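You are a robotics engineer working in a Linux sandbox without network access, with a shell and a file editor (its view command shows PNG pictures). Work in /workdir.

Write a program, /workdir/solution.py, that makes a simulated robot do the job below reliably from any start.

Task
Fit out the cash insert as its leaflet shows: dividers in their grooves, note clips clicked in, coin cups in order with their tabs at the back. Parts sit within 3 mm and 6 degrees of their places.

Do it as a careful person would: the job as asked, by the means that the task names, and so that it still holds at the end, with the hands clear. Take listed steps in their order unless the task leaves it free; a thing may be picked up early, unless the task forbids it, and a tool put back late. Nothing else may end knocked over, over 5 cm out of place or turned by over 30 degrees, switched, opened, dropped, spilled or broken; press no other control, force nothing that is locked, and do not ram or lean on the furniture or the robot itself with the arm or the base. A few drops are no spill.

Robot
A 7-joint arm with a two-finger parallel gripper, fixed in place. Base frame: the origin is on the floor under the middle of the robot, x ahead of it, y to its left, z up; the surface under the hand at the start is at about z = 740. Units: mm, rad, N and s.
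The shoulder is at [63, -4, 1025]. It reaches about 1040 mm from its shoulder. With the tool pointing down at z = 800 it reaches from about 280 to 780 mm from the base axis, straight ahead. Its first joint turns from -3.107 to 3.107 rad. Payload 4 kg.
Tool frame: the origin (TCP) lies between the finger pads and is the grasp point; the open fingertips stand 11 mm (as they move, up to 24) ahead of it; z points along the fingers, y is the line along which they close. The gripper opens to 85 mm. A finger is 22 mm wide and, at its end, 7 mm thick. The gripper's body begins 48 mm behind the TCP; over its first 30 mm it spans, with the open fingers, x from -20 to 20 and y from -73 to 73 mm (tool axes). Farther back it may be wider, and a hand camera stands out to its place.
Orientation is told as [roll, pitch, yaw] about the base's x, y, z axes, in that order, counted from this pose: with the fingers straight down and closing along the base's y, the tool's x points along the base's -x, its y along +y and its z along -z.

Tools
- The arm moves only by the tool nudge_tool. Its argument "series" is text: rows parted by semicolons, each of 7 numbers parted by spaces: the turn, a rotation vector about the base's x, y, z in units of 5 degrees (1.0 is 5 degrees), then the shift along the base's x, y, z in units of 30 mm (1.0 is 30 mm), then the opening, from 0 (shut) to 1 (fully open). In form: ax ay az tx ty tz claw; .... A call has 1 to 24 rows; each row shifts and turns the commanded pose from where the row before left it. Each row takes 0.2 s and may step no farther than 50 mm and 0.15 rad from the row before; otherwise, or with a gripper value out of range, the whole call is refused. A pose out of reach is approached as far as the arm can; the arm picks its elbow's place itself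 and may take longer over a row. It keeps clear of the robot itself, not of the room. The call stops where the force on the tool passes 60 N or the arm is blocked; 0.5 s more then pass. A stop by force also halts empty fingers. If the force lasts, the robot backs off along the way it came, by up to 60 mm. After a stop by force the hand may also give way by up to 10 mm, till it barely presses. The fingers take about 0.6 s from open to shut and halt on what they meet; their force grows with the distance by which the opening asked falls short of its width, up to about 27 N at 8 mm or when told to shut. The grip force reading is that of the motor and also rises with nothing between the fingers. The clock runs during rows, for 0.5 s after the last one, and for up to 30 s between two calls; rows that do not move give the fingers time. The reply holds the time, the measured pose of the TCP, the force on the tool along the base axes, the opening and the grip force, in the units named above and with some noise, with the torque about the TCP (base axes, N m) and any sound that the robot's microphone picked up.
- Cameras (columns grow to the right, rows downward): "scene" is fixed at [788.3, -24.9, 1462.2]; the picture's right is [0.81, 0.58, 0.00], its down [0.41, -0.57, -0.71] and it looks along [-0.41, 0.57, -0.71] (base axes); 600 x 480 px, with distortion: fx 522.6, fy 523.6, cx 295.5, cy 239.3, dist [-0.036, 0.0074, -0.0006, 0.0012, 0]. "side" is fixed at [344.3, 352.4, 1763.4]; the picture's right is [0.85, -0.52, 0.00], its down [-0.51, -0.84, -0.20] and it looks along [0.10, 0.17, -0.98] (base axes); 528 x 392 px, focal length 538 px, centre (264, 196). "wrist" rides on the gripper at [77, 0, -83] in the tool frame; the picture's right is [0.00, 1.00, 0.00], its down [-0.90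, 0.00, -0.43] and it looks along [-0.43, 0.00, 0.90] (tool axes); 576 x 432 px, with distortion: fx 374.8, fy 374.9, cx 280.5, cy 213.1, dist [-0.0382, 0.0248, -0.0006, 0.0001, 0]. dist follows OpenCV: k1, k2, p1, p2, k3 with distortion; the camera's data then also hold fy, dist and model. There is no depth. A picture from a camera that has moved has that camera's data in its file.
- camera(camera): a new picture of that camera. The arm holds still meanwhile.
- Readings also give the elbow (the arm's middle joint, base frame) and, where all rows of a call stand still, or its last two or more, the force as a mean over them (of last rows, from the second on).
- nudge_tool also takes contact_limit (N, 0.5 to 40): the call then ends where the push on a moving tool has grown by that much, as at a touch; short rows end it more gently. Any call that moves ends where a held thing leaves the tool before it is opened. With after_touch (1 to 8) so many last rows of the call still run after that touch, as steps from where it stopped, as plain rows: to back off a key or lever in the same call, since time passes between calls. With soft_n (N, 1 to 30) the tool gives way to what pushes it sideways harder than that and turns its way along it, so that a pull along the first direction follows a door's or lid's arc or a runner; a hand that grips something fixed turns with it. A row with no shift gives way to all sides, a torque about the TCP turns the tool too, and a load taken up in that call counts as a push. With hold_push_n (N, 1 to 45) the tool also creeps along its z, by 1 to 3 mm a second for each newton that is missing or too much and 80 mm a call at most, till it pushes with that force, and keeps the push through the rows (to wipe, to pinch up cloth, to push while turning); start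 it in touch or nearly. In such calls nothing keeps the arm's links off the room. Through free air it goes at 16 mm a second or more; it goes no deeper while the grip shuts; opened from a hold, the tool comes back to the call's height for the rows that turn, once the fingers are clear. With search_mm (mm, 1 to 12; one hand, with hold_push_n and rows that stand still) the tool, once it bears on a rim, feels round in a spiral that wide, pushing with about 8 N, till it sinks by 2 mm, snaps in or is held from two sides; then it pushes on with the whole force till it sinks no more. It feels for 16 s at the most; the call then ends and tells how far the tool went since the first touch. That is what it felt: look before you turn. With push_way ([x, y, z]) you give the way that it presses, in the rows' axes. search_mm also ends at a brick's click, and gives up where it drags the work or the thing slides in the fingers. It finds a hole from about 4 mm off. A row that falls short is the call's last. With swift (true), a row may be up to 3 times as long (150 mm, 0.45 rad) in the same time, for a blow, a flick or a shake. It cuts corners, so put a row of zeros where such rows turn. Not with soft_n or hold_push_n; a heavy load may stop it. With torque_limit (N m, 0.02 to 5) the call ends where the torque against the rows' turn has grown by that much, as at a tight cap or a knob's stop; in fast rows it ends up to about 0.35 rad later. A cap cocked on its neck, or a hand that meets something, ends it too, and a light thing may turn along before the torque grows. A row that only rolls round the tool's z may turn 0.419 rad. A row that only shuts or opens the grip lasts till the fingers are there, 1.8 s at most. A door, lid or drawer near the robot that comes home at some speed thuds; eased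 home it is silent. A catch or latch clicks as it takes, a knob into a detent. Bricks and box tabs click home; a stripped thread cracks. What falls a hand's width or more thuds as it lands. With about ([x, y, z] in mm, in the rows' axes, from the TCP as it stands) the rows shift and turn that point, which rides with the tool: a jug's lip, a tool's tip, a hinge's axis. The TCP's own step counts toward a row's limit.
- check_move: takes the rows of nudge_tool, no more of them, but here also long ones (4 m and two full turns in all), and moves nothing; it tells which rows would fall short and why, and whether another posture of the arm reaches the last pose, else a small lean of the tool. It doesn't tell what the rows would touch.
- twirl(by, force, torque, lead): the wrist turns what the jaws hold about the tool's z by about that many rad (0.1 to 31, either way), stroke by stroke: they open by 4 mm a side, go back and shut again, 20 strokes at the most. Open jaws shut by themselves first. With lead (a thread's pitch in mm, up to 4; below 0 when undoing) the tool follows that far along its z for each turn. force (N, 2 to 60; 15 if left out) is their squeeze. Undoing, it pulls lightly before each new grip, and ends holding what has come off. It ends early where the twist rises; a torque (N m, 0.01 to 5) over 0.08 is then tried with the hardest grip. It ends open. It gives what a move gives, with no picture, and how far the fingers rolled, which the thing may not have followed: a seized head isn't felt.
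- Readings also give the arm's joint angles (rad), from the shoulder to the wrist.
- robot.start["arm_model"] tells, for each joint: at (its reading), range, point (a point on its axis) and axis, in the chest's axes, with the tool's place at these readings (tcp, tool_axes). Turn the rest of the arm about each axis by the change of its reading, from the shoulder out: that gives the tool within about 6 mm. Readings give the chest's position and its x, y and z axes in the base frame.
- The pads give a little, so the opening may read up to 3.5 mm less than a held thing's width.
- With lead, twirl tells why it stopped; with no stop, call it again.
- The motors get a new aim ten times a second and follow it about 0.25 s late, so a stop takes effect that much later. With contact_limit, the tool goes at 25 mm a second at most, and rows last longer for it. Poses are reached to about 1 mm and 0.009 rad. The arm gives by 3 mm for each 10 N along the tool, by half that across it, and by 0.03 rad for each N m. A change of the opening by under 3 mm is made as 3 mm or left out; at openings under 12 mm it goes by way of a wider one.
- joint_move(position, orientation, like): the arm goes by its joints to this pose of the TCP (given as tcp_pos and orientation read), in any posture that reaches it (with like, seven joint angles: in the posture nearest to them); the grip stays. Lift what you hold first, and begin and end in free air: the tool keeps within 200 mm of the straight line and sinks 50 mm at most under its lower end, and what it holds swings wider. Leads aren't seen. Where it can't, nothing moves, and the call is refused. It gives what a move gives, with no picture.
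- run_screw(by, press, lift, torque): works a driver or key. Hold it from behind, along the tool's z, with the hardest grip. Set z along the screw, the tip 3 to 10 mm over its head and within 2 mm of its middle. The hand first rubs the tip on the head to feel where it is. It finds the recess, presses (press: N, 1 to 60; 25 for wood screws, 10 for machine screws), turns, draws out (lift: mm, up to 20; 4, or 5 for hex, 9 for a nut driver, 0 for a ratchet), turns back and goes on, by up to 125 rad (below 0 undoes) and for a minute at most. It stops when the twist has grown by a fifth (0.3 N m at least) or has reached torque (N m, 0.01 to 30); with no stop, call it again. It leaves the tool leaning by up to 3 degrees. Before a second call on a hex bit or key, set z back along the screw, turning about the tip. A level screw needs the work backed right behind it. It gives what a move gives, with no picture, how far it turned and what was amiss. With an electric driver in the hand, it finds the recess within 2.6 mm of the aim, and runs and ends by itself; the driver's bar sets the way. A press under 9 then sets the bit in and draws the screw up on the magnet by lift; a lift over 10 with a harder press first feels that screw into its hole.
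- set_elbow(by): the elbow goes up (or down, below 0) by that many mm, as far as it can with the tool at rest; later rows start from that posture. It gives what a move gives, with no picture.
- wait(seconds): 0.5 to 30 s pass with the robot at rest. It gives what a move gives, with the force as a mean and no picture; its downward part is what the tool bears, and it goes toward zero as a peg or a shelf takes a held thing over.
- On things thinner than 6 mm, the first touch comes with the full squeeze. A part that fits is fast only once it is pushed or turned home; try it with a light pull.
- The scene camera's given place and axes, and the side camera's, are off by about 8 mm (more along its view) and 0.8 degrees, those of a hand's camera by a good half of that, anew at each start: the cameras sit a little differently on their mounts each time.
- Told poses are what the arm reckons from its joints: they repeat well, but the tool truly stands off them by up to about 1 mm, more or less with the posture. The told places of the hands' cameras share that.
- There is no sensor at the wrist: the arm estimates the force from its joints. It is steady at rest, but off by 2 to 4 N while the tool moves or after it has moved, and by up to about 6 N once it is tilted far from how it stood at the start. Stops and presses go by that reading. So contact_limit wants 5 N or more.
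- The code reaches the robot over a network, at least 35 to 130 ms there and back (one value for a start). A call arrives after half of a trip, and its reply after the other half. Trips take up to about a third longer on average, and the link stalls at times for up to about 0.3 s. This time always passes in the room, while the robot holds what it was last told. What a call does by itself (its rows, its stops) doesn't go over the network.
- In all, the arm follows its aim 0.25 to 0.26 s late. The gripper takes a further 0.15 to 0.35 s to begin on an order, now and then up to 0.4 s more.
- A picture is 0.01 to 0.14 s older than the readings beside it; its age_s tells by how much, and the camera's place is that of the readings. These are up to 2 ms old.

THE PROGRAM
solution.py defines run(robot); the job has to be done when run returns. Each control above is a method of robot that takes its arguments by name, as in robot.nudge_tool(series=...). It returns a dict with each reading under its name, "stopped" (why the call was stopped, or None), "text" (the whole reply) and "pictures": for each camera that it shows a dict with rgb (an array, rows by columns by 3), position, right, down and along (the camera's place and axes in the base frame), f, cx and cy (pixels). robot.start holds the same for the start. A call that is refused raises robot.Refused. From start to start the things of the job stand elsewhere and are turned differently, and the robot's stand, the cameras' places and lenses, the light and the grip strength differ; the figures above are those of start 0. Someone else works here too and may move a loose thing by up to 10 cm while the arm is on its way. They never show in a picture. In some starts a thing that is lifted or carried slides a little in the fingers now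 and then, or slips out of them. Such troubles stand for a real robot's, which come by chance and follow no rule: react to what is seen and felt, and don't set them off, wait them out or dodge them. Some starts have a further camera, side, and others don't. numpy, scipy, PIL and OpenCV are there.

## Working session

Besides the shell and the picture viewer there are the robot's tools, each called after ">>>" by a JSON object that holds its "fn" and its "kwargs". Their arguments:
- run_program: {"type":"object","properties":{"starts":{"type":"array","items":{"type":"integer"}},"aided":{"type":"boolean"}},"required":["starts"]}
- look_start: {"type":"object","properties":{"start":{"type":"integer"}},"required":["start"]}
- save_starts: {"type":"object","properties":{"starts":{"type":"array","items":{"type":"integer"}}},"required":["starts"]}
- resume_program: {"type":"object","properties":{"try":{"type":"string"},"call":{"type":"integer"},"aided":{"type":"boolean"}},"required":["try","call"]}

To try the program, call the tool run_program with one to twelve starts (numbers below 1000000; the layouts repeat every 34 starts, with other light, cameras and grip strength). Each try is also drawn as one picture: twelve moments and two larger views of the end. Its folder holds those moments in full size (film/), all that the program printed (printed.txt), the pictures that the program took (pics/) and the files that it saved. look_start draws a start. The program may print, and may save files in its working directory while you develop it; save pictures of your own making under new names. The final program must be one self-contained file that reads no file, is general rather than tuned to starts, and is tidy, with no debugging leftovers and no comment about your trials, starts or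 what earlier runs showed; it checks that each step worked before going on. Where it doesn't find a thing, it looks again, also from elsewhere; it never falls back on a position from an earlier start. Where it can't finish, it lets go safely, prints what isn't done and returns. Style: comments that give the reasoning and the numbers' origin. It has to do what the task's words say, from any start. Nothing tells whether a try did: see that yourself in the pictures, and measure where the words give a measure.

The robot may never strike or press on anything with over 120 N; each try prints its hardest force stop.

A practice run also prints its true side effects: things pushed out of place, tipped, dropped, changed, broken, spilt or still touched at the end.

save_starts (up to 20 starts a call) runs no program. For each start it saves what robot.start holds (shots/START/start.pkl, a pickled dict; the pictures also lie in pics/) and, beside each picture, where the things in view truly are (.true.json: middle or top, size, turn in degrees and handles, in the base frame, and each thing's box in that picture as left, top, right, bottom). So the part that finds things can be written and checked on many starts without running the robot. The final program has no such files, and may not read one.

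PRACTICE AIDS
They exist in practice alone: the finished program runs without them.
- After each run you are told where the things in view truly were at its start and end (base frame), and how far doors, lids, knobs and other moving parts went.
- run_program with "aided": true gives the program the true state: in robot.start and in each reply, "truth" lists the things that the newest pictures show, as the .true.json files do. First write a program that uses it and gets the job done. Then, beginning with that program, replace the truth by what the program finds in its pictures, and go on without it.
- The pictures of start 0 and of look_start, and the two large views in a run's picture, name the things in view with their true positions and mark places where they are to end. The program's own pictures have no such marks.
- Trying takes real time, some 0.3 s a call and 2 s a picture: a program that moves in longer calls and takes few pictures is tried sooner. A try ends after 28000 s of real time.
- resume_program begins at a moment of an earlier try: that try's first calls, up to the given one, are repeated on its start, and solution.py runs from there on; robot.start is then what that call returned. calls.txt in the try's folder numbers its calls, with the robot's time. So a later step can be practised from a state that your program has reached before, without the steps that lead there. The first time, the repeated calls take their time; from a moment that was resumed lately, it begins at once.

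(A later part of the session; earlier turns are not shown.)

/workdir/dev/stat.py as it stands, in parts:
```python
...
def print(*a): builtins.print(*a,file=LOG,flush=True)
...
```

>>> {"fn": "run_program", "kwargs": {"starts": [187,188,189,190,191,192,193,194,195,196,197,198]}}

```text
start 187: the program ran to its end; ended at 472 s after 350 calls; force stops 0; side effects: none; picture: runs/031_start187/film.png
truly, at the start (base frame, mm): spare cash insert middle [393.0, 469.0, 760.0], turned -47.0 degrees; note divider middle [633.0, 428.0, 769.0], turned -46.0 degrees; note divider middle [667.0, 394.0, 769.0], turned -46.0 degrees; note divider middle [700.0, 360.0, 769.0], turned -46.0 degrees; coin cup middle [175.0, 654.0, 769.0], turned -45.0 degrees; coin cup middle [320.0, 798.0, 769.0], turned -45.0 degrees; coin cup middle [305.0, 671.0, 769.0], turned -45.0 degrees; coin cup middle [231.0, 597.0, 769.0], turned -45.0 degrees; coin cup middle [249.0, 728.0, 769.0], turned -45.0 degrees; note clip middle [521.0, 335.0, 770.0], turned -46.0 degrees; note clip middle [549.0, 306.0, 770.0], turned -46.0 degrees; note clip middle [577.0, 278.0, 770.0], turned -46.0 degrees; note clip middle [605.0, 249.0, 770.0], turned -46.0 degrees; narrow parts tray middle [277.0, 699.0, 746.0], turned -45.0 degrees
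truly, at the end (base frame, mm): spare cash insert middle [393.0, 469.0, 760.0], turned -47.0 degrees; note divider middle [371.0, 539.0, 771.0], turned -47.0 degrees; note divider middle [416.0, 490.0, 771.0], turned -47.0 degrees; note divider middle [462.0, 442.0, 771.0], turned -47.0 degrees; coin cup middle [261.0, 491.0, 771.0], turned -47.0 degrees; coin cup middle [297.0, 452.0, 771.0], turned -47.0 degrees; coin cup middle [334.0, 413.0, 771.0], turned -47.0 degrees; coin cup middle [369.0, 375.0, 771.0], turned -47.0 degrees; coin cup middle [406.0, 336.0, 771.0], turned -47.0 degrees; note clip middle [381.0, 594.0, 774.0], turned -47.0 degrees; note clip middle [427.0, 546.0, 774.0], turned -47.0 degrees; note clip middle [472.0, 497.0, 774.0], turned -47.0 degrees; note clip middle [517.0, 448.0, 774.0], turned -47.0 degrees; narrow parts tray middle [277.0, 699.0, 746.0], turned -45.0 degrees; cash insert leaflet middle [690.0, 708.0, 873.0], turned -49.0 degrees; narrow parts tray middle [609.0, 338.0, 759.0], turned -46.0 degrees
The insert is fitted out.

start 188: the program ran to its end; ended at 521 s after 352 calls; force stops 0; side effects: none; picture: runs/031_start188/film.png
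truly, at the start (base frame, mm): spare cash insert middle [408.0, 320.0, 760.0], turned -134.0 degrees; note divider middle [595.0, 246.0, 769.0], turned -45.0 degrees; note divider middle [629.0, 212.0, 769.0], turned -45.0 degrees; note divider middle [663.0, 178.0, 769.0], turned -45.0 degrees; coin cup middle [114.0, 427.0, 769.0], turned -34.0 degrees; coin cup middle [228.0, 597.0, 769.0], turned -34.0 degrees; coin cup middle [239.0, 469.0, 769.0], turned -34.0 degrees; coin cup middle [181.0, 383.0, 769.0], turned -34.0 degrees; coin cup middle [172.0, 513.0, 769.0], turned -34.0 degrees; note clip middle [483.0, 153.0, 770.0], turned -46.0 degrees; note clip middle [511.0, 124.0, 770.0], turned -46.0 degrees; note clip middle [539.0, 96.0, 770.0], turned -46.0 degrees; note clip middle [567.0, 67.0, 770.0], turned -46.0 degrees; narrow parts tray middle [572.0, 156.0, 759.0], turned -45.0 degrees; drawer lock key middle [414.0, -381.0, 828.0], turned to 0.0 degrees (shut 0.0, open 90.0)
truly, at the end (base frame, mm): spare cash insert middle [408.0, 319.0, 760.0], turned -134.0 degrees; note divider middle [477.0, 345.0, 771.0], turned -134.0 degrees; note divider middle [430.0, 298.0, 771.0], turned -135.0 degrees; note divider middle [385.0, 249.0, 771.0], turned -134.0 degrees; coin cup middle [424.0, 453.0, 771.0], turned -134.0 degrees; coin cup middle [387.0, 415.0, 771.0], turned -134.0 degrees; coin cup middle [350.0, 376.0, 771.0], turned -134.0 degrees; coin cup middle [313.0, 338.0, 771.0], turned -134.0 degrees; coin cup middle [275.0, 301.0, 771.0], turned -134.0 degrees; note clip middle [533.0, 337.0, 774.0], turned -134.0 degrees; note clip middle [487.0, 289.0, 774.0], turned -135.0 degrees; note clip middle [440.0, 242.0, 774.0], turned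 -134.0 degrees; note clip middle [393.0, 194.0, 774.0], turned -134.0 degrees; narrow parts tray middle [205.0, 491.0, 746.0], turned -34.0 degrees; cash insert leaflet middle [688.0, 486.0, 873.0], turned -50.0 degrees; narrow parts tray middle [573.0, 155.0, 759.0], turned -45.0 degrees
truly, parts that move: drawer lock key turns from 0 (shut) to 90 (open) degrees: 0 at the start, 0 to 0 on the way, 0 at the end
The insert is fitted out.

start 189: the program ran to its end; ended at 484 s after 349 calls; force stops 0; side effects: none; picture: runs/031_start189/film.png
truly, at the start (base frame, mm): spare cash insert middle [450.0, 458.0, 760.0], turned -46.0 degrees; note divider middle [642.0, 323.0, 769.0], turned -44.0 degrees; note divider middle [677.0, 289.0, 769.0], turned -44.0 degrees; note divider middle [711.0, 256.0, 769.0], turned -44.0 degrees; coin cup middle [127.0, 564.0, 769.0], turned -43.0 degrees; coin cup middle [267.0, 713.0, 769.0], turned -43.0 degrees; coin cup middle [257.0, 585.0, 769.0], turned -43.0 degrees; coin cup middle [186.0, 509.0, 769.0], turned -43.0 degrees; coin cup middle [198.0, 640.0, 769.0], turned -43.0 degrees; note clip middle [532.0, 227.0, 770.0], turned -44.0 degrees; note clip middle [561.0, 199.0, 770.0], turned -44.0 degrees; note clip middle [590.0, 171.0, 770.0], turned -44.0 degrees; note clip middle [618.0, 143.0, 770.0], turned -44.0 degrees; narrow parts tray middle [228.0, 612.0, 746.0], turned -43.0 degrees; orange t-shirt middle [119.0, 816.0, 766.0], its own corners (two of the hem, then the upper outer ends) [[112.0, 834.0, 741.0], [95.0, 768.0, 741.0], [85.0, 727.0, 745.0], [124.0, 914.0, 741.0]], the middle of its top edge [38.0, 734.0, 741.0], 24% lying open
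truly, at the end (base frame, mm): spare cash insert middle [450.0, 458.0, 760.0], turned -46.0 degrees; note divider middle [426.0, 527.0, 771.0], turned -47.0 degrees; note divider middle [473.0, 480.0, 771.0], turned -46.0 degrees; note divider middle [519.0, 432.0, 771.0], turned -46.0 degrees; coin cup middle [316.0, 479.0, 771.0], turned -47.0 degrees; coin cup middle [354.0, 440.0, 771.0], turned -46.0 degrees; coin cup middle [391.0, 402.0, 771.0], turned -47.0 degrees; coin cup middle [427.0, 363.0, 771.0], turned -46.0 degrees; coin cup middle [465.0, 325.0, 771.0], turned -46.0 degrees; note clip middle [436.0, 584.0, 774.0], turned -47.0 degrees; note clip middle [482.0, 535.0, 774.0], turned -46.0 degrees; note clip middle [528.0, 487.0, 774.0], turned -46.0 degrees; note clip middle [574.0, 439.0, 774.0], turned -46.0 degrees; cash insert leaflet middle [635.0, 652.0, 873.0], turned -42.0 degrees; narrow parts tray middle [228.0, 612.0, 746.0], turned -43.0 degrees; narrow parts tray middle [621.0, 232.0, 759.0], turned -44.0 degrees
The insert is fitted out.

start 190: the program ran to its end; ended at 512 s after 369 calls; force stops 0; side effects: none; picture: runs/031_start190/film.png
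truly, at the start (base frame, mm): spare cash insert middle [295.0, 364.0, 760.0], turned -52.0 degrees; note divider middle [540.0, 298.0, 769.0], turned -36.0 degrees; note divider middle [578.0, 269.0, 769.0], turned -36.0 degrees; note divider middle [617.0, 241.0, 769.0], turned -36.0 degrees; coin cup middle [23.0, 525.0, 769.0], turned -42.0 degrees; coin cup middle [159.0, 677.0, 769.0], turned -42.0 degrees; coin cup middle [152.0, 549.0, 769.0], turned -42.0 degrees; coin cup middle [83.0, 471.0, 769.0], turned -42.0 degrees; coin cup middle [93.0, 602.0, 769.0], turned -42.0 degrees; note clip middle [444.0, 188.0, 770.0], turned -36.0 degrees; note clip middle [476.0, 164.0, 770.0], turned -36.0 degrees; note clip middle [508.0, 140.0, 770.0], turned -36.0 degrees; note clip middle [540.0, 116.0, 770.0], turned -36.0 degrees; narrow parts tray middle [122.0, 576.0, 746.0], turned -42.0 degrees
truly, at the end (base frame, mm): spare cash insert middle [295.0, 364.0, 760.0], turned -52.0 degrees; note divider middle [278.0, 435.0, 771.0], turned -52.0 degrees; note divider middle [319.0, 383.0, 771.0], turned -51.0 degrees; note divider middle [361.0, 332.0, 771.0], turned -51.0 degrees; coin cup middle [165.0, 397.0, 771.0], turned -51.0 degrees; coin cup middle [198.0, 354.0, 771.0], turned -52.0 degrees; coin cup middle [231.0, 313.0, 771.0], turned -52.0 degrees; coin cup middle [264.0, 271.0, 771.0], turned -52.0 degrees; coin cup middle [297.0, 230.0, 771.0], turned -52.0 degrees; note clip middle [293.0, 490.0, 774.0], turned -52.0 degrees; note clip middle [334.0, 438.0, 774.0], turned -52.0 degrees; note clip middle [375.0, 386.0, 774.0], turned -52.0 degrees; note clip middle [417.0, 334.0, 774.0], turned -51.0 degrees; narrow parts tray middle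 [122.0, 576.0, 746.0], turned -42.0 degrees; cash insert leaflet middle [568.0, 640.0, 873.0], turned -45.0 degrees; narrow parts tray middle [531.0, 205.0, 759.0], turned -37.0 degrees
The insert is fitted out.

start 191: the program ran to its end; ended at 534 s after 350 calls; force stops 0; side effects: none; picture: runs/031_start191/film.png
truly, at the start (base frame, mm): spare cash insert middle [357.0, 440.0, 760.0], turned -133.0 degrees; note divider middle [560.0, 352.0, 769.0], turned -34.0 degrees; note divider middle [600.0, 325.0, 769.0], turned -34.0 degrees; note divider middle [640.0, 299.0, 769.0], turned -34.0 degrees; coin cup middle [83.0, 553.0, 769.0], turned -44.0 degrees; coin cup middle [226.0, 699.0, 769.0], turned -44.0 degrees; coin cup middle [213.0, 572.0, 769.0], turned -44.0 degrees; coin cup middle [140.0, 497.0, 769.0], turned -44.0 degrees; coin cup middle [156.0, 628.0, 769.0], turned -44.0 degrees; note clip middle [469.0, 238.0, 770.0], turned -34.0 degrees; note clip middle [503.0, 215.0, 770.0], turned -34.0 degrees; note clip middle [536.0, 193.0, 770.0], turned -34.0 degrees; note clip middle [569.0, 171.0, 770.0], turned -34.0 degrees; narrow parts tray middle [556.0, 259.0, 759.0], turned -34.0 degrees
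truly, at the end (base frame, mm): spare cash insert middle [356.0, 439.0, 760.0], turned -133.0 degrees; note divider middle [425.0, 466.0, 771.0], turned -133.0 degrees; note divider middle [379.0, 417.0, 771.0], turned -133.0 degrees; note divider middle [334.0, 368.0, 771.0], turned -133.0 degrees; coin cup middle [370.0, 572.0, 771.0], turned -133.0 degrees; coin cup middle [332.0, 532.0, 771.0], turned -133.0 degrees; coin cup middle [297.0, 495.0, 771.0], turned -134.0 degrees; coin cup middle [261.0, 456.0, 771.0], turned -134.0 degrees; coin cup middle [224.0, 416.0, 771.0], turned -133.0 degrees; note clip middle [481.0, 459.0, 774.0], turned -133.0 degrees; note clip middle [435.0, 411.0, 774.0], turned -133.0 degrees; note clip middle [390.0, 362.0, 774.0], turned -133.0 degrees; note clip middle [345.0, 314.0, 774.0], turned -133.0 degrees; narrow parts tray middle [185.0, 600.0, 746.0], turned -44.0 degrees; cash insert leaflet middle [593.0, 658.0, 873.0], turned -49.0 degrees; narrow parts tray middle [556.0, 259.0, 759.0], turned -34.0 degrees
The insert is fitted out.

start 192: the program ran to its end; ended at 495 s after 352 calls; force stops 0; side effects: none; picture: runs/031_start192/film.png
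truly, at the start (base frame, mm): spare cash insert middle [414.0, 353.0, 760.0], turned 53.0 degrees; note divider middle [608.0, 235.0, 769.0], turned -41.0 degrees; note divider middle [644.0, 204.0, 769.0], turned -41.0 degrees; note divider middle [680.0, 172.0, 769.0], turned -41.0 degrees; coin cup middle [91.0, 441.0, 769.0], turned -44.0 degrees; coin cup middle [233.0, 587.0, 769.0], turned -44.0 degrees; coin cup middle [221.0, 460.0, 769.0], turned -44.0 degrees; coin cup middle [148.0, 385.0, 769.0], turned -44.0 degrees; coin cup middle [163.0, 516.0, 769.0], turned -44.0 degrees; note clip middle [504.0, 133.0, 770.0], turned -41.0 degrees; note clip middle [534.0, 107.0, 770.0], turned -41.0 degrees; note clip middle [564.0, 80.0, 770.0], turned -41.0 degrees; note clip middle [594.0, 54.0, 770.0], turned -41.0 degrees; narrow parts tray middle [192.0, 488.0, 746.0], turned -44.0 degrees; orange t-shirt middle [84.0, 709.0, 766.0], its own corners (two of the hem, then the upper outer ends) [[77.0, 727.0, 741.0], [60.0, 662.0, 741.0], [50.0, 621.0, 745.0], [89.0, 808.0, 741.0]], the middle of its top edge [3.0, 628.0, 741.0], 24% lying open
truly, at the end (base frame, mm): spare cash insert middle [414.0, 353.0, 760.0], turned 53.0 degrees; note divider middle [348.0, 319.0, 771.0], turned 53.0 degrees; note divider middle [389.0, 372.0, 771.0], turned 53.0 degrees; note divider middle [430.0, 425.0, 771.0], turned 52.0 degrees; coin cup middle [415.0, 218.0, 771.0], turned 53.0 degrees; coin cup middle [446.0, 261.0, 771.0], turned 52.0 degrees; coin cup middle [478.0, 304.0, 771.0], turned 53.0 degrees; coin cup middle [511.0, 345.0, 771.0], turned 53.0 degrees; coin cup middle [543.0, 388.0, 771.0], turned 52.0 degrees; note clip middle [293.0,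 320.0, 774.0], turned 53.0 degrees; note clip middle [333.0, 373.0, 774.0], turned 52.0 degrees; note clip middle [373.0, 426.0, 774.0], turned 53.0 degrees; note clip middle [414.0, 479.0, 774.0], turned 52.0 degrees; cash insert leaflet middle [660.0, 557.0, 873.0], turned -44.0 degrees; narrow parts tray middle [192.0, 488.0, 746.0], turned -44.0 degrees; narrow parts tray middle [591.0, 144.0, 759.0], turned -41.0 degrees
The insert is fitted out.

start 193: the program ran to its end; ended at 505 s after 357 calls; force stops 0; side effects: none; picture: runs/031_start193/film.png
truly, at the start (base frame, mm): spare cash insert middle [402.0, 482.0, 760.0], turned -49.0 degrees; note divider middle [624.0, 387.0, 769.0], turned -42.0 degrees; note divider middle [660.0, 355.0, 769.0], turned -42.0 degrees; note divider middle [695.0, 322.0, 769.0], turned -42.0 degrees; coin cup middle [126.0, 629.0, 769.0], turned -48.0 degrees; coin cup middle [277.0, 766.0, 769.0], turned -48.0 degrees; coin cup middle [256.0, 640.0, 769.0], turned -48.0 degrees; coin cup middle [179.0, 570.0, 769.0], turned -48.0 degrees; coin cup middle [203.0, 699.0, 769.0], turned -48.0 degrees; note clip middle [517.0, 288.0, 770.0], turned -42.0 degrees; note clip middle [547.0, 261.0, 770.0], turned -42.0 degrees; note clip middle [576.0, 234.0, 770.0], turned -42.0 degrees; note clip middle [606.0, 207.0, 770.0], turned -42.0 degrees
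truly, at the end (base frame, mm): spare cash insert middle [402.0, 482.0, 760.0], turned -49.0 degrees; note divider middle [382.0, 553.0, 771.0], turned -49.0 degrees; note divider middle [426.0, 503.0, 771.0], turned -49.0 degrees; note divider middle [470.0, 453.0, 771.0], turned -48.0 degrees; coin cup middle [269.0, 507.0, 771.0], turned -48.0 degrees; coin cup middle [306.0, 468.0, 771.0], turned -49.0 degrees; coin cup middle [340.0, 429.0, 771.0], turned -49.0 degrees; coin cup middle [375.0, 388.0, 771.0], turned -49.0 degrees; coin cup middle [410.0, 348.0, 771.0], turned -48.0 degrees; note clip middle [394.0, 607.0, 774.0], turned -48.0 degrees; note clip middle [437.0, 558.0, 774.0], turned -48.0 degrees; note clip middle [481.0, 508.0, 774.0], turned -49.0 degrees; note clip middle [525.0, 458.0, 774.0], turned -49.0 degrees; narrow parts tray middle [230.0, 669.0, 746.0], turned -48.0 degrees; cash insert leaflet middle [593.0, 751.0, 873.0], turned -35.0 degrees; narrow parts tray middle [606.0, 296.0, 759.0], turned -42.0 degrees
The insert is fitted out.

start 194: the program ran to its end; ended at 503 s after 357 calls; force stops 0; side effects: none; picture: runs/031_start194/film.png
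truly, at the start (base frame, mm): spare cash insert middle [405.0, 334.0, 760.0], turned -123.0 degrees; note divider middle [622.0, 236.0, 769.0], turned -40.0 degrees; note divider middle [659.0, 205.0, 769.0], turned -40.0 degrees; note divider middle [696.0, 174.0, 769.0], turned -40.0 degrees; coin cup middle [88.0, 436.0, 769.0], turned -43.0 degrees; coin cup middle [226.0, 586.0, 769.0], turned -43.0 degrees; coin cup middle [217.0, 458.0, 769.0], turned -43.0 degrees; coin cup middle [146.0, 382.0, 769.0], turned -43.0 degrees; coin cup middle [158.0, 513.0, 769.0], turned -43.0 degrees; note clip middle [520.0, 132.0, 770.0], turned -40.0 degrees; note clip middle [550.0, 106.0, 770.0], turned -40.0 degrees; note clip middle [581.0, 80.0, 770.0], turned -40.0 degrees; note clip middle [612.0, 55.0, 770.0], turned -40.0 degrees; narrow parts tray middle [608.0, 143.0, 759.0], turned -40.0 degrees
truly, at the end (base frame, mm): spare cash insert middle [405.0, 334.0, 760.0], turned -123.0 degrees; note divider middle [467.0, 373.0, 771.0], turned -123.0 degrees; note divider middle [432.0, 317.0, 771.0], turned -123.0 degrees; note divider middle [396.0, 261.0, 771.0], turned -123.0 degrees; coin cup middle [395.0, 468.0, 771.0], turned -123.0 degrees; coin cup middle [365.0, 423.0, 771.0], turned -123.0 degrees; coin cup middle [337.0, 379.0, 771.0], turned -124.0 degrees; coin cup middle [309.0, 333.0, 771.0], turned -123.0 degrees; coin cup middle [280.0, 288.0, 771.0], turned -122.0 degrees; note clip middle [524.0, 376.0, 774.0], turned -122.0 degrees; note clip middle [488.0, 320.0, 774.0], turned -123.0 degrees; note clip middle [452.0, 264.0, 774.0], turned -122.0 degrees; note clip middle [416.0, 208.0, 774.0], turned -122.0 degrees; cash insert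 leaflet middle [572.0, 597.0, 873.0], turned -51.0 degrees; narrow parts tray middle [188.0, 485.0, 746.0], turned -43.0 degrees; narrow parts tray middle [608.0, 143.0, 759.0], turned -40.0 degrees
truly, parts that move: minus key slides from 0 (shut) to 3 (open) mm: -0 at the start, -0 to -0 on the way, -0 at the end
The insert is fitted out.

start 195: the program ran to its end; ended at 485 s after 349 calls; force stops 0; side effects: none; picture: runs/031_start195/film.png
truly, at the start (base frame, mm): spare cash insert middle [354.0, 493.0, 760.0], turned -42.0 degrees; note divider middle [547.0, 387.0, 769.0], turned -46.0 degrees; note divider middle [581.0, 352.0, 769.0], turned -46.0 degrees; note divider middle [614.0, 318.0, 769.0], turned -46.0 degrees; coin cup middle [40.0, 618.0, 769.0], turned -50.0 degrees; coin cup middle [196.0, 749.0, 769.0], turned -50.0 degrees; coin cup middle [171.0, 624.0, 769.0], turned -50.0 degrees; coin cup middle [92.0, 557.0, 769.0], turned -50.0 degrees; coin cup middle [120.0, 685.0, 769.0], turned -50.0 degrees; note clip middle [434.0, 295.0, 770.0], turned -46.0 degrees; note clip middle [462.0, 266.0, 770.0], turned -46.0 degrees; note clip middle [490.0, 237.0, 770.0], turned -46.0 degrees; note clip middle [517.0, 208.0, 770.0], turned -46.0 degrees
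truly, at the end (base frame, mm): spare cash insert middle [354.0, 492.0, 760.0], turned -42.0 degrees; note divider middle [326.0, 560.0, 771.0], turned -42.0 degrees; note divider middle [376.0, 516.0, 771.0], turned -42.0 degrees; note divider middle [425.0, 471.0, 771.0], turned -42.0 degrees; coin cup middle [220.0, 502.0, 771.0], turned -42.0 degrees; coin cup middle [260.0, 467.0, 771.0], turned -42.0 degrees; coin cup middle [300.0, 432.0, 771.0], turned -42.0 degrees; coin cup middle [339.0, 396.0, 771.0], turned -42.0 degrees; coin cup middle [378.0, 360.0, 771.0], turned -42.0 degrees; note clip middle [332.0, 616.0, 774.0], turned -42.0 degrees; note clip middle [381.0, 571.0, 774.0], turned -42.0 degrees; note clip middle [431.0, 526.0, 774.0], turned -41.0 degrees; note clip middle [479.0, 482.0, 774.0], turned -42.0 degrees; narrow parts tray middle [145.0, 654.0, 746.0], turned -50.0 degrees; cash insert leaflet middle [569.0, 692.0, 873.0], turned -37.0 degrees; narrow parts tray middle [523.0, 297.0, 759.0], turned -46.0 degrees
The insert is fitted out.

start 196: the program ran to its end; ended at 513 s after 360 calls; force stops 0; side effects: none; picture: runs/031_start196/film.png
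truly, at the start (base frame, mm): spare cash insert middle [305.0, 376.0, 760.0], turned -125.0 degrees; note divider middle [535.0, 300.0, 769.0], turned -48.0 degrees; note divider middle [567.0, 265.0, 769.0], turned -48.0 degrees; note divider middle [599.0, 230.0, 769.0], turned -48.0 degrees; coin cup middle [33.0, 561.0, 769.0], turned -52.0 degrees; coin cup middle [194.0, 687.0, 769.0], turned -52.0 degrees; coin cup middle [165.0, 562.0, 769.0], turned -52.0 degrees; coin cup middle [83.0, 498.0, 769.0], turned -52.0 degrees; coin cup middle [115.0, 625.0, 769.0], turned -52.0 degrees; note clip middle [419.0, 211.0, 770.0], turned -48.0 degrees; note clip middle [446.0, 182.0, 770.0], turned -48.0 degrees; note clip middle [473.0, 152.0, 770.0], turned -48.0 degrees; note clip middle [500.0, 123.0, 770.0], turned -48.0 degrees; narrow parts tray middle [508.0, 211.0, 759.0], turned -48.0 degrees
truly, at the end (base frame, mm): spare cash insert middle [305.0, 376.0, 760.0], turned -125.0 degrees; note divider middle [369.0, 412.0, 771.0], turned -125.0 degrees; note divider middle [331.0, 358.0, 771.0], turned -125.0 degrees; note divider middle [292.0, 304.0, 771.0], turned -125.0 degrees; coin cup middle [299.0, 511.0, 771.0], turned -126.0 degrees; coin cup middle [269.0, 467.0, 771.0], turned -125.0 degrees; coin cup middle [238.0, 423.0, 771.0], turned -125.0 degrees; coin cup middle [207.0, 379.0, 771.0], turned -125.0 degrees; coin cup middle [177.0, 336.0, 771.0], turned -125.0 degrees; note clip middle [425.0, 413.0, 774.0], turned -125.0 degrees; note clip middle [387.0, 359.0, 774.0], turned -125.0 degrees; note clip middle [349.0, 304.0, 774.0], turned -124.0 degrees; note clip middle [311.0, 250.0, 774.0], turned -125.0 degrees; narrow parts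 tray middle [140.0, 593.0, 746.0], turned -52.0 degrees; cash insert leaflet middle [463.0, 689.0, 873.0], turned -45.0 degrees; narrow parts tray middle [508.0, 211.0, 759.0], turned -48.0 degrees
truly, parts that move: minus key slides from 0 (shut) to 3 (open) mm: -0 at the start, -0 to -0 on the way, -0 at the end
The insert is fitted out.

start 197: the program ran to its end; ended at 517 s after 349 calls; force stops 0; side effects: none; picture: runs/031_start197/film.png
truly, at the start (base frame, mm): spare cash insert middle [360.0, 372.0, 760.0], turned -141.0 degrees; note divider middle [580.0, 278.0, 769.0], turned -39.0 degrees; note divider middle [617.0, 247.0, 769.0], turned -39.0 degrees; note divider middle [654.0, 217.0, 769.0], turned -39.0 degrees; coin cup middle [29.0, 491.0, 769.0], turned -44.0 degrees; coin cup middle [171.0, 637.0, 769.0], turned -44.0 degrees; coin cup middle [159.0, 510.0, 769.0], turned -44.0 degrees; coin cup middle [87.0, 435.0, 769.0], turned -44.0 degrees; coin cup middle [102.0, 565.0, 769.0], turned -44.0 degrees; note clip middle [478.0, 173.0, 770.0], turned -40.0 degrees; note clip middle [509.0, 148.0, 770.0], turned -40.0 degrees; note clip middle [540.0, 122.0, 770.0], turned -40.0 degrees; note clip middle [571.0, 97.0, 770.0], turned -40.0 degrees; narrow parts tray middle [130.0, 537.0, 746.0], turned -44.0 degrees; cash insert leaflet middle [636.0, 531.0, 873.0], turned -43.0 degrees
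truly, at the end (base frame, mm): spare cash insert middle [360.0, 372.0, 760.0], turned -141.0 degrees; note divider middle [432.0, 389.0, 771.0], turned -141.0 degrees; note divider middle [380.0, 347.0, 771.0], turned -141.0 degrees; note divider middle [328.0, 305.0, 771.0], turned -141.0 degrees; coin cup middle [391.0, 503.0, 771.0], turned -141.0 degrees; coin cup middle [350.0, 468.0, 771.0], turned -140.0 degrees; coin cup middle [308.0, 435.0, 771.0], turned -140.0 degrees; coin cup middle [266.0, 402.0, 771.0], turned -140.0 degrees; coin cup middle [226.0, 368.0, 771.0], turned -141.0 degrees; note clip middle [486.0, 375.0, 774.0], turned -140.0 degrees; note clip middle [435.0, 334.0, 774.0], turned -141.0 degrees; note clip middle [383.0, 291.0, 774.0], turned -141.0 degrees; note clip middle [332.0, 249.0, 774.0], turned -141.0 degrees; narrow parts tray middle [130.0, 537.0, 746.0], turned -44.0 degrees; cash insert leaflet middle [636.0, 531.0, 873.0], turned -43.0 degrees; narrow parts tray middle [566.0, 186.0, 759.0], turned -39.0 degrees
The insert is fitted out.

start 198: the program ran to its end; ended at 485 s after 354 calls; force stops 0; side effects: none; picture: runs/031_start198/film.png
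truly, at the start (base frame, mm): spare cash insert middle [467.0, 537.0, 760.0], turned -50.0 degrees; note divider middle [648.0, 382.0, 769.0], turned -51.0 degrees; note divider middle [679.0, 345.0, 769.0], turned -51.0 degrees; note divider middle [709.0, 308.0, 769.0], turned -51.0 degrees; coin cup middle [113.0, 631.0, 769.0], turned -46.0 degrees; coin cup middle [260.0, 772.0, 769.0], turned -46.0 degrees; coin cup middle [243.0, 646.0, 769.0], turned -46.0 degrees; coin cup middle [168.0, 574.0, 769.0], turned -46.0 degrees; coin cup middle [188.0, 703.0, 769.0], turned -46.0 degrees; note clip middle [528.0, 299.0, 770.0], turned -51.0 degrees; note clip middle [554.0, 268.0, 770.0], turned -51.0 degrees; note clip middle [579.0, 237.0, 770.0], turned -51.0 degrees; note clip middle [604.0, 206.0, 770.0], turned -51.0 degrees; drawer lock key middle [449.0, -204.0, 828.0], turned to 0.0 degrees (shut 0.0, open 90.0); coin middle [537.0, -229.0, 821.0], turned 81.0 degrees; minus key middle [663.0, -255.0, 927.0], slid to -0.0 (shut 0.0, open 3.0)
truly, at the end (base frame, mm): spare cash insert middle [467.0, 537.0, 760.0], turned -50.0 degrees; note divider middle [449.0, 609.0, 771.0], turned -50.0 degrees; note divider middle [491.0, 556.0, 771.0], turned -50.0 degrees; note divider middle [534.0, 506.0, 771.0], turned -50.0 degrees; coin cup middle [336.0, 566.0, 771.0], turned -50.0 degrees; coin cup middle [371.0, 526.0, 771.0], turned -49.0 degrees; coin cup middle [405.0, 485.0, 771.0], turned -51.0 degrees; coin cup middle [439.0, 444.0, 771.0], turned -50.0 degrees; coin cup middle [473.0, 403.0, 771.0], turned -51.0 degrees; note clip middle [463.0, 663.0, 774.0], turned -50.0 degrees; note clip middle [506.0, 611.0, 774.0], turned -50.0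 degrees; note clip middle [548.0, 560.0, 774.0], turned -50.0 degrees; note clip middle [590.0, 509.0, 774.0], turned -50.0 degrees; cash insert leaflet middle [664.0, 722.0, 873.0], turned -41.0 degrees; narrow parts tray middle [215.0, 674.0, 746.0], turned -46.0 degrees; narrow parts tray middle [617.0, 294.0, 759.0], turned -51.0 degrees
truly, parts that move: drawer lock key turns from 0 (shut) to 90 (open) degrees: 0 at the start, 0 to 0 on the way, 0 at the end; minus key slides from 0 (shut) to 3 (open) mm: -0 at the start, -0 to -0 on the way, -0 at the end
The insert is fitted out.
```

```bash
cd /workdir; ls runs/031_start190; head -c 600 runs/031_start190/calls.txt; echo; for s in 187 188 189 190 191 192 193 194 195 196 197 198; do echo $s $(wc -l < runs/031_start$s/calls.txt) $(grep -c 'search_mm' runs/031_start$s/calls.txt) $(grep -c 'joint_move' runs/031_start$s/calls.txt) $(cat runs/031_start$s/printed.txt); done
```

```text
calls.txt
film
film.png
pics
printed.txt
solution.py
1 7.4 s nudge_tool
2 7.5 s camera
3 10.1 s nudge_tool
4 11.3 s nudge_tool
5 12.7 s joint_move
6 15.3 s nudge_tool
7 15.4 s camera
8 18.2 s nudge_tool
9 18.3 s camera
10 20.3 s nudge_tool
11 20.4 s camera
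12 23.0 s nudge_tool
13 23.1 s camera
14 28.2 s nudge_tool
15 28.3 s camera
16 30.0 s nudge_tool
17 30.1 s camera
18 32.6 s nudge_tool
19 32.9 s camera
20 34.6 s nudge_tool
21 34.7 s camera
22 58.1 s nudge_tool
23 58.2 s camera
24 60.0 s nudge_tool
25 60.1 s camera
26 64.4 s nudge_tool
27 64.5 s camera
28 65.3 s nudge_tool
29 67.3 s nudge_tool
30 68.7 s nudge_tool
31 68.8 s camera
32 70.3 s nu
187 350 0 0 The insert is fitted out.
188 352 0 1 The insert is fitted out.
189 349 0 0 The insert is fitted out.
190 369 0 1 The insert is fitted out.
191 350 0 0 The insert is fitted out.
192 352 0 0 The insert is fitted out.
193 357 0 0 The insert is fitted out.
194 357 0 0 The insert is fitted out.
195 349 0 0 The insert is fitted out.
196 360 0 1 The insert is fitted out.
197 349 0 0 The insert is fitted out.
198 354 0 0 The insert is fitted out.
```

View /workdir/runs/031_start190/film.png

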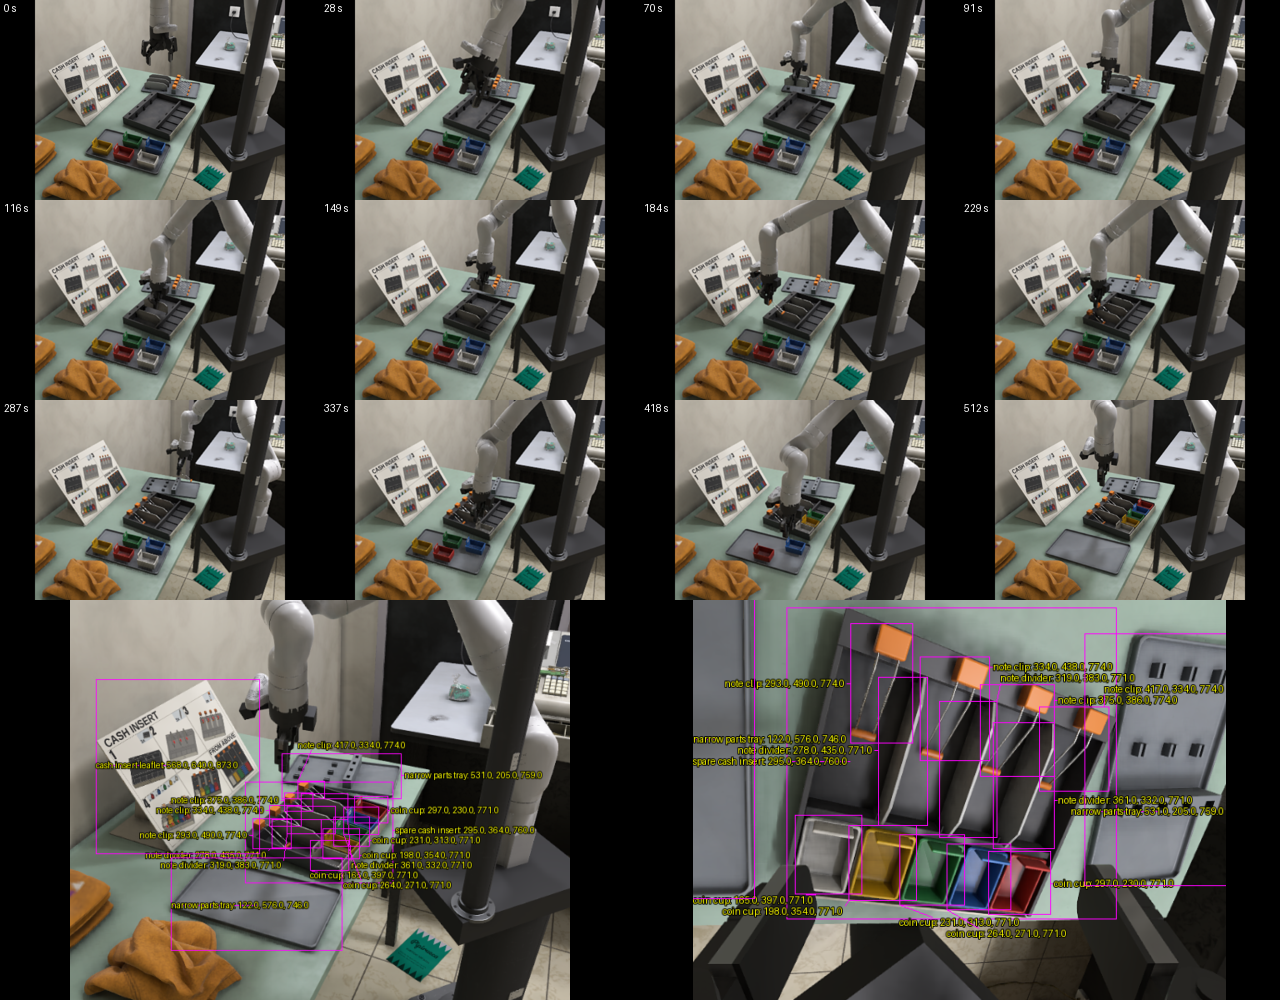

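```bash
cd /workdir; cat > tmp/measure.py <<'E'
import sys, numpy as np
# each line: start, then x y yaw of insert, 3 dividers, 5 cups, 4 clips
rows = [np.array(l.split(), float) for l in open(sys.argv[1]) if l.strip()]
D = [(66.5*k, 31.4) for k in (-1,0,1)]; C = [(53.2*k, -81.4) for k in range(-2,3)]; K = [(66.55*k, 113.2-36) for k in (-1.5,-.5,.5,1.5)]
nom = np.array(D+C+K); E = []
for r in rows:
    p = r[1:].reshape(-1,3); a = np.radians(p[0,2]); R = np.array([[np.cos(a),-np.sin(a)],[np.sin(a),np.cos(a)]])
    q = (p[1:,:2]-p[0,:2])@R
    # the insert's turn is told in whole degrees only: refine it within half a degree
    best = min((np.sum(((q@np.array([[np.cos(d),-np.sin(d)],[np.sin(d),np.cos(d)]]))-nom)**2), d) for d in np.radians(np.linspace(-.5,.5,21)))[1]
    e = q@np.array([[np.cos(best),-np.sin(best)],[np.sin(best),np.cos(best)]])-nom; E.append(e)
    print(int(r[0]), 'worst mm %.1f'%np.linalg.norm(e,axis=1).max(), 'worst deg', np.abs(p[1:,2]-p[0,2]).max())
print('mean offsets', np.round(np.mean(E,0),1).tolist())
E
cat > tmp/m31.txt <<'E'
187 393 469 -47 371 539 -47 416 490 -47 462 442 -47 261 491 -47 297 452 -47 334 413 -47 369 375 -47 406 336 -47 381 594 -47 427 546 -47 472 497 -47 517 448 -47
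188 408 319 -134 477 345 -134 430 298 -135 385 249 -134 424 453 -134 387 415 -134 350 376 -134 313 338 -134 275 301 -134 533 337 -134 487 289 -135 440 242 -134 393 194 -134
189 450 458 -46 426 527 -47 473 480 -46 519 432 -46 316 479 -47 354 440 -46 391 402 -47 427 363 -46 465 325 -46 436 584 -47 482 535 -46 528 487 -46 574 439 -46
190 295 364 -52 278 435 -52 319 383 -51 361 332 -51 165 397 -51 198 354 -52 231 313 -52 264 271 -52 297 230 -52 293 490 -52 334 438 -52 375 386 -52 417 334 -51
191 356 439 -133 425 466 -133 379 417 -133 334 368 -133 370 572 -133 332 532 -133 297 495 -134 261 456 -134 224 416 -133 481 459 -133 435 411 -133 390 362 -133 345 314 -133
192 414 353 53 348 319 53 389 372 53 430 425 52 415 218 53 446 261 52 478 304 53 511 345 53 543 388 52 293 320 53 333 373 52 373 426 53 414 479 52
193 402 482 -49 382 553 -49 426 503 -49 470 453 -48 269 507 -48 306 468 -49 340 429 -49 375 388 -49 410 348 -48 394 607 -48 437 558 -48 481 508 -49 525 458 -49
194 405 334 -123 467 373 -123 432 317 -123 396 261 -123 395 468 -123 365 423 -123 337 379 -124 309 333 -123 280 288 -122 524 376 -122 488 320 -123 452 264 -122 416 208 -122
195 354 492 -42 326 560 -42 376 516 -42 425 471 -42 220 502 -42 260 467 -42 300 432 -42 339 396 -42 378 360 -42 332 616 -42 381 571 -42 431 526 -41 479 482 -42
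196 305 376 -125 369 412 -125 331 358 -125 292 304 -125 299 511 -126 269 467 -125 238 423 -125 207 379 -125 177 336 -125 425 413 -125 387 359 -125 349 304 -124 311 250 -125
197 360 372 -141 432 389 -141 380 347 -141 328 305 -141 391 503 -141 350 468 -140 308 435 -140 266 402 -140 226 368 -141 486 375 -140 435 334 -141 383 291 -141 332 249 -141
198 467 537 -50 449 609 -50 491 556 -50 534 506 -50 336 566 -50 371 526 -49 405 485 -51 439 444 -50 473 403 -51 463 663 -50 506 611 -50 548 560 -50 590 509 -50
E
python3 tmp/measure.py tmp/m31.txt
```

```text
187 worst mm 0.9 worst deg 0.0
188 worst mm 1.3 worst deg 1.0
189 worst mm 1.7 worst deg 1.0
190 worst mm 1.1 worst deg 1.0
191 worst mm 1.6 worst deg 1.0
192 worst mm 1.4 worst deg 1.0
193 worst mm 2.0 worst deg 1.0
194 worst mm 1.3 worst deg 1.0
195 worst mm 1.2 worst deg 1.0
196 worst mm 1.3 worst deg 1.0
197 worst mm 1.4 worst deg 1.0
198 worst mm 1.3 worst deg 1.0
mean offsets [[-0.0, 0.2], [0.1, 0.1], [0.1, 0.4], [-0.4, -0.6], [0.1, -0.1], [-0.1, 0.1], [-0.2, -0.2], [-0.1, -0.1], [0.1, -0.2], [-0.1, -0.3], [0.0, -0.3], [-0.2, -0.4]]
```

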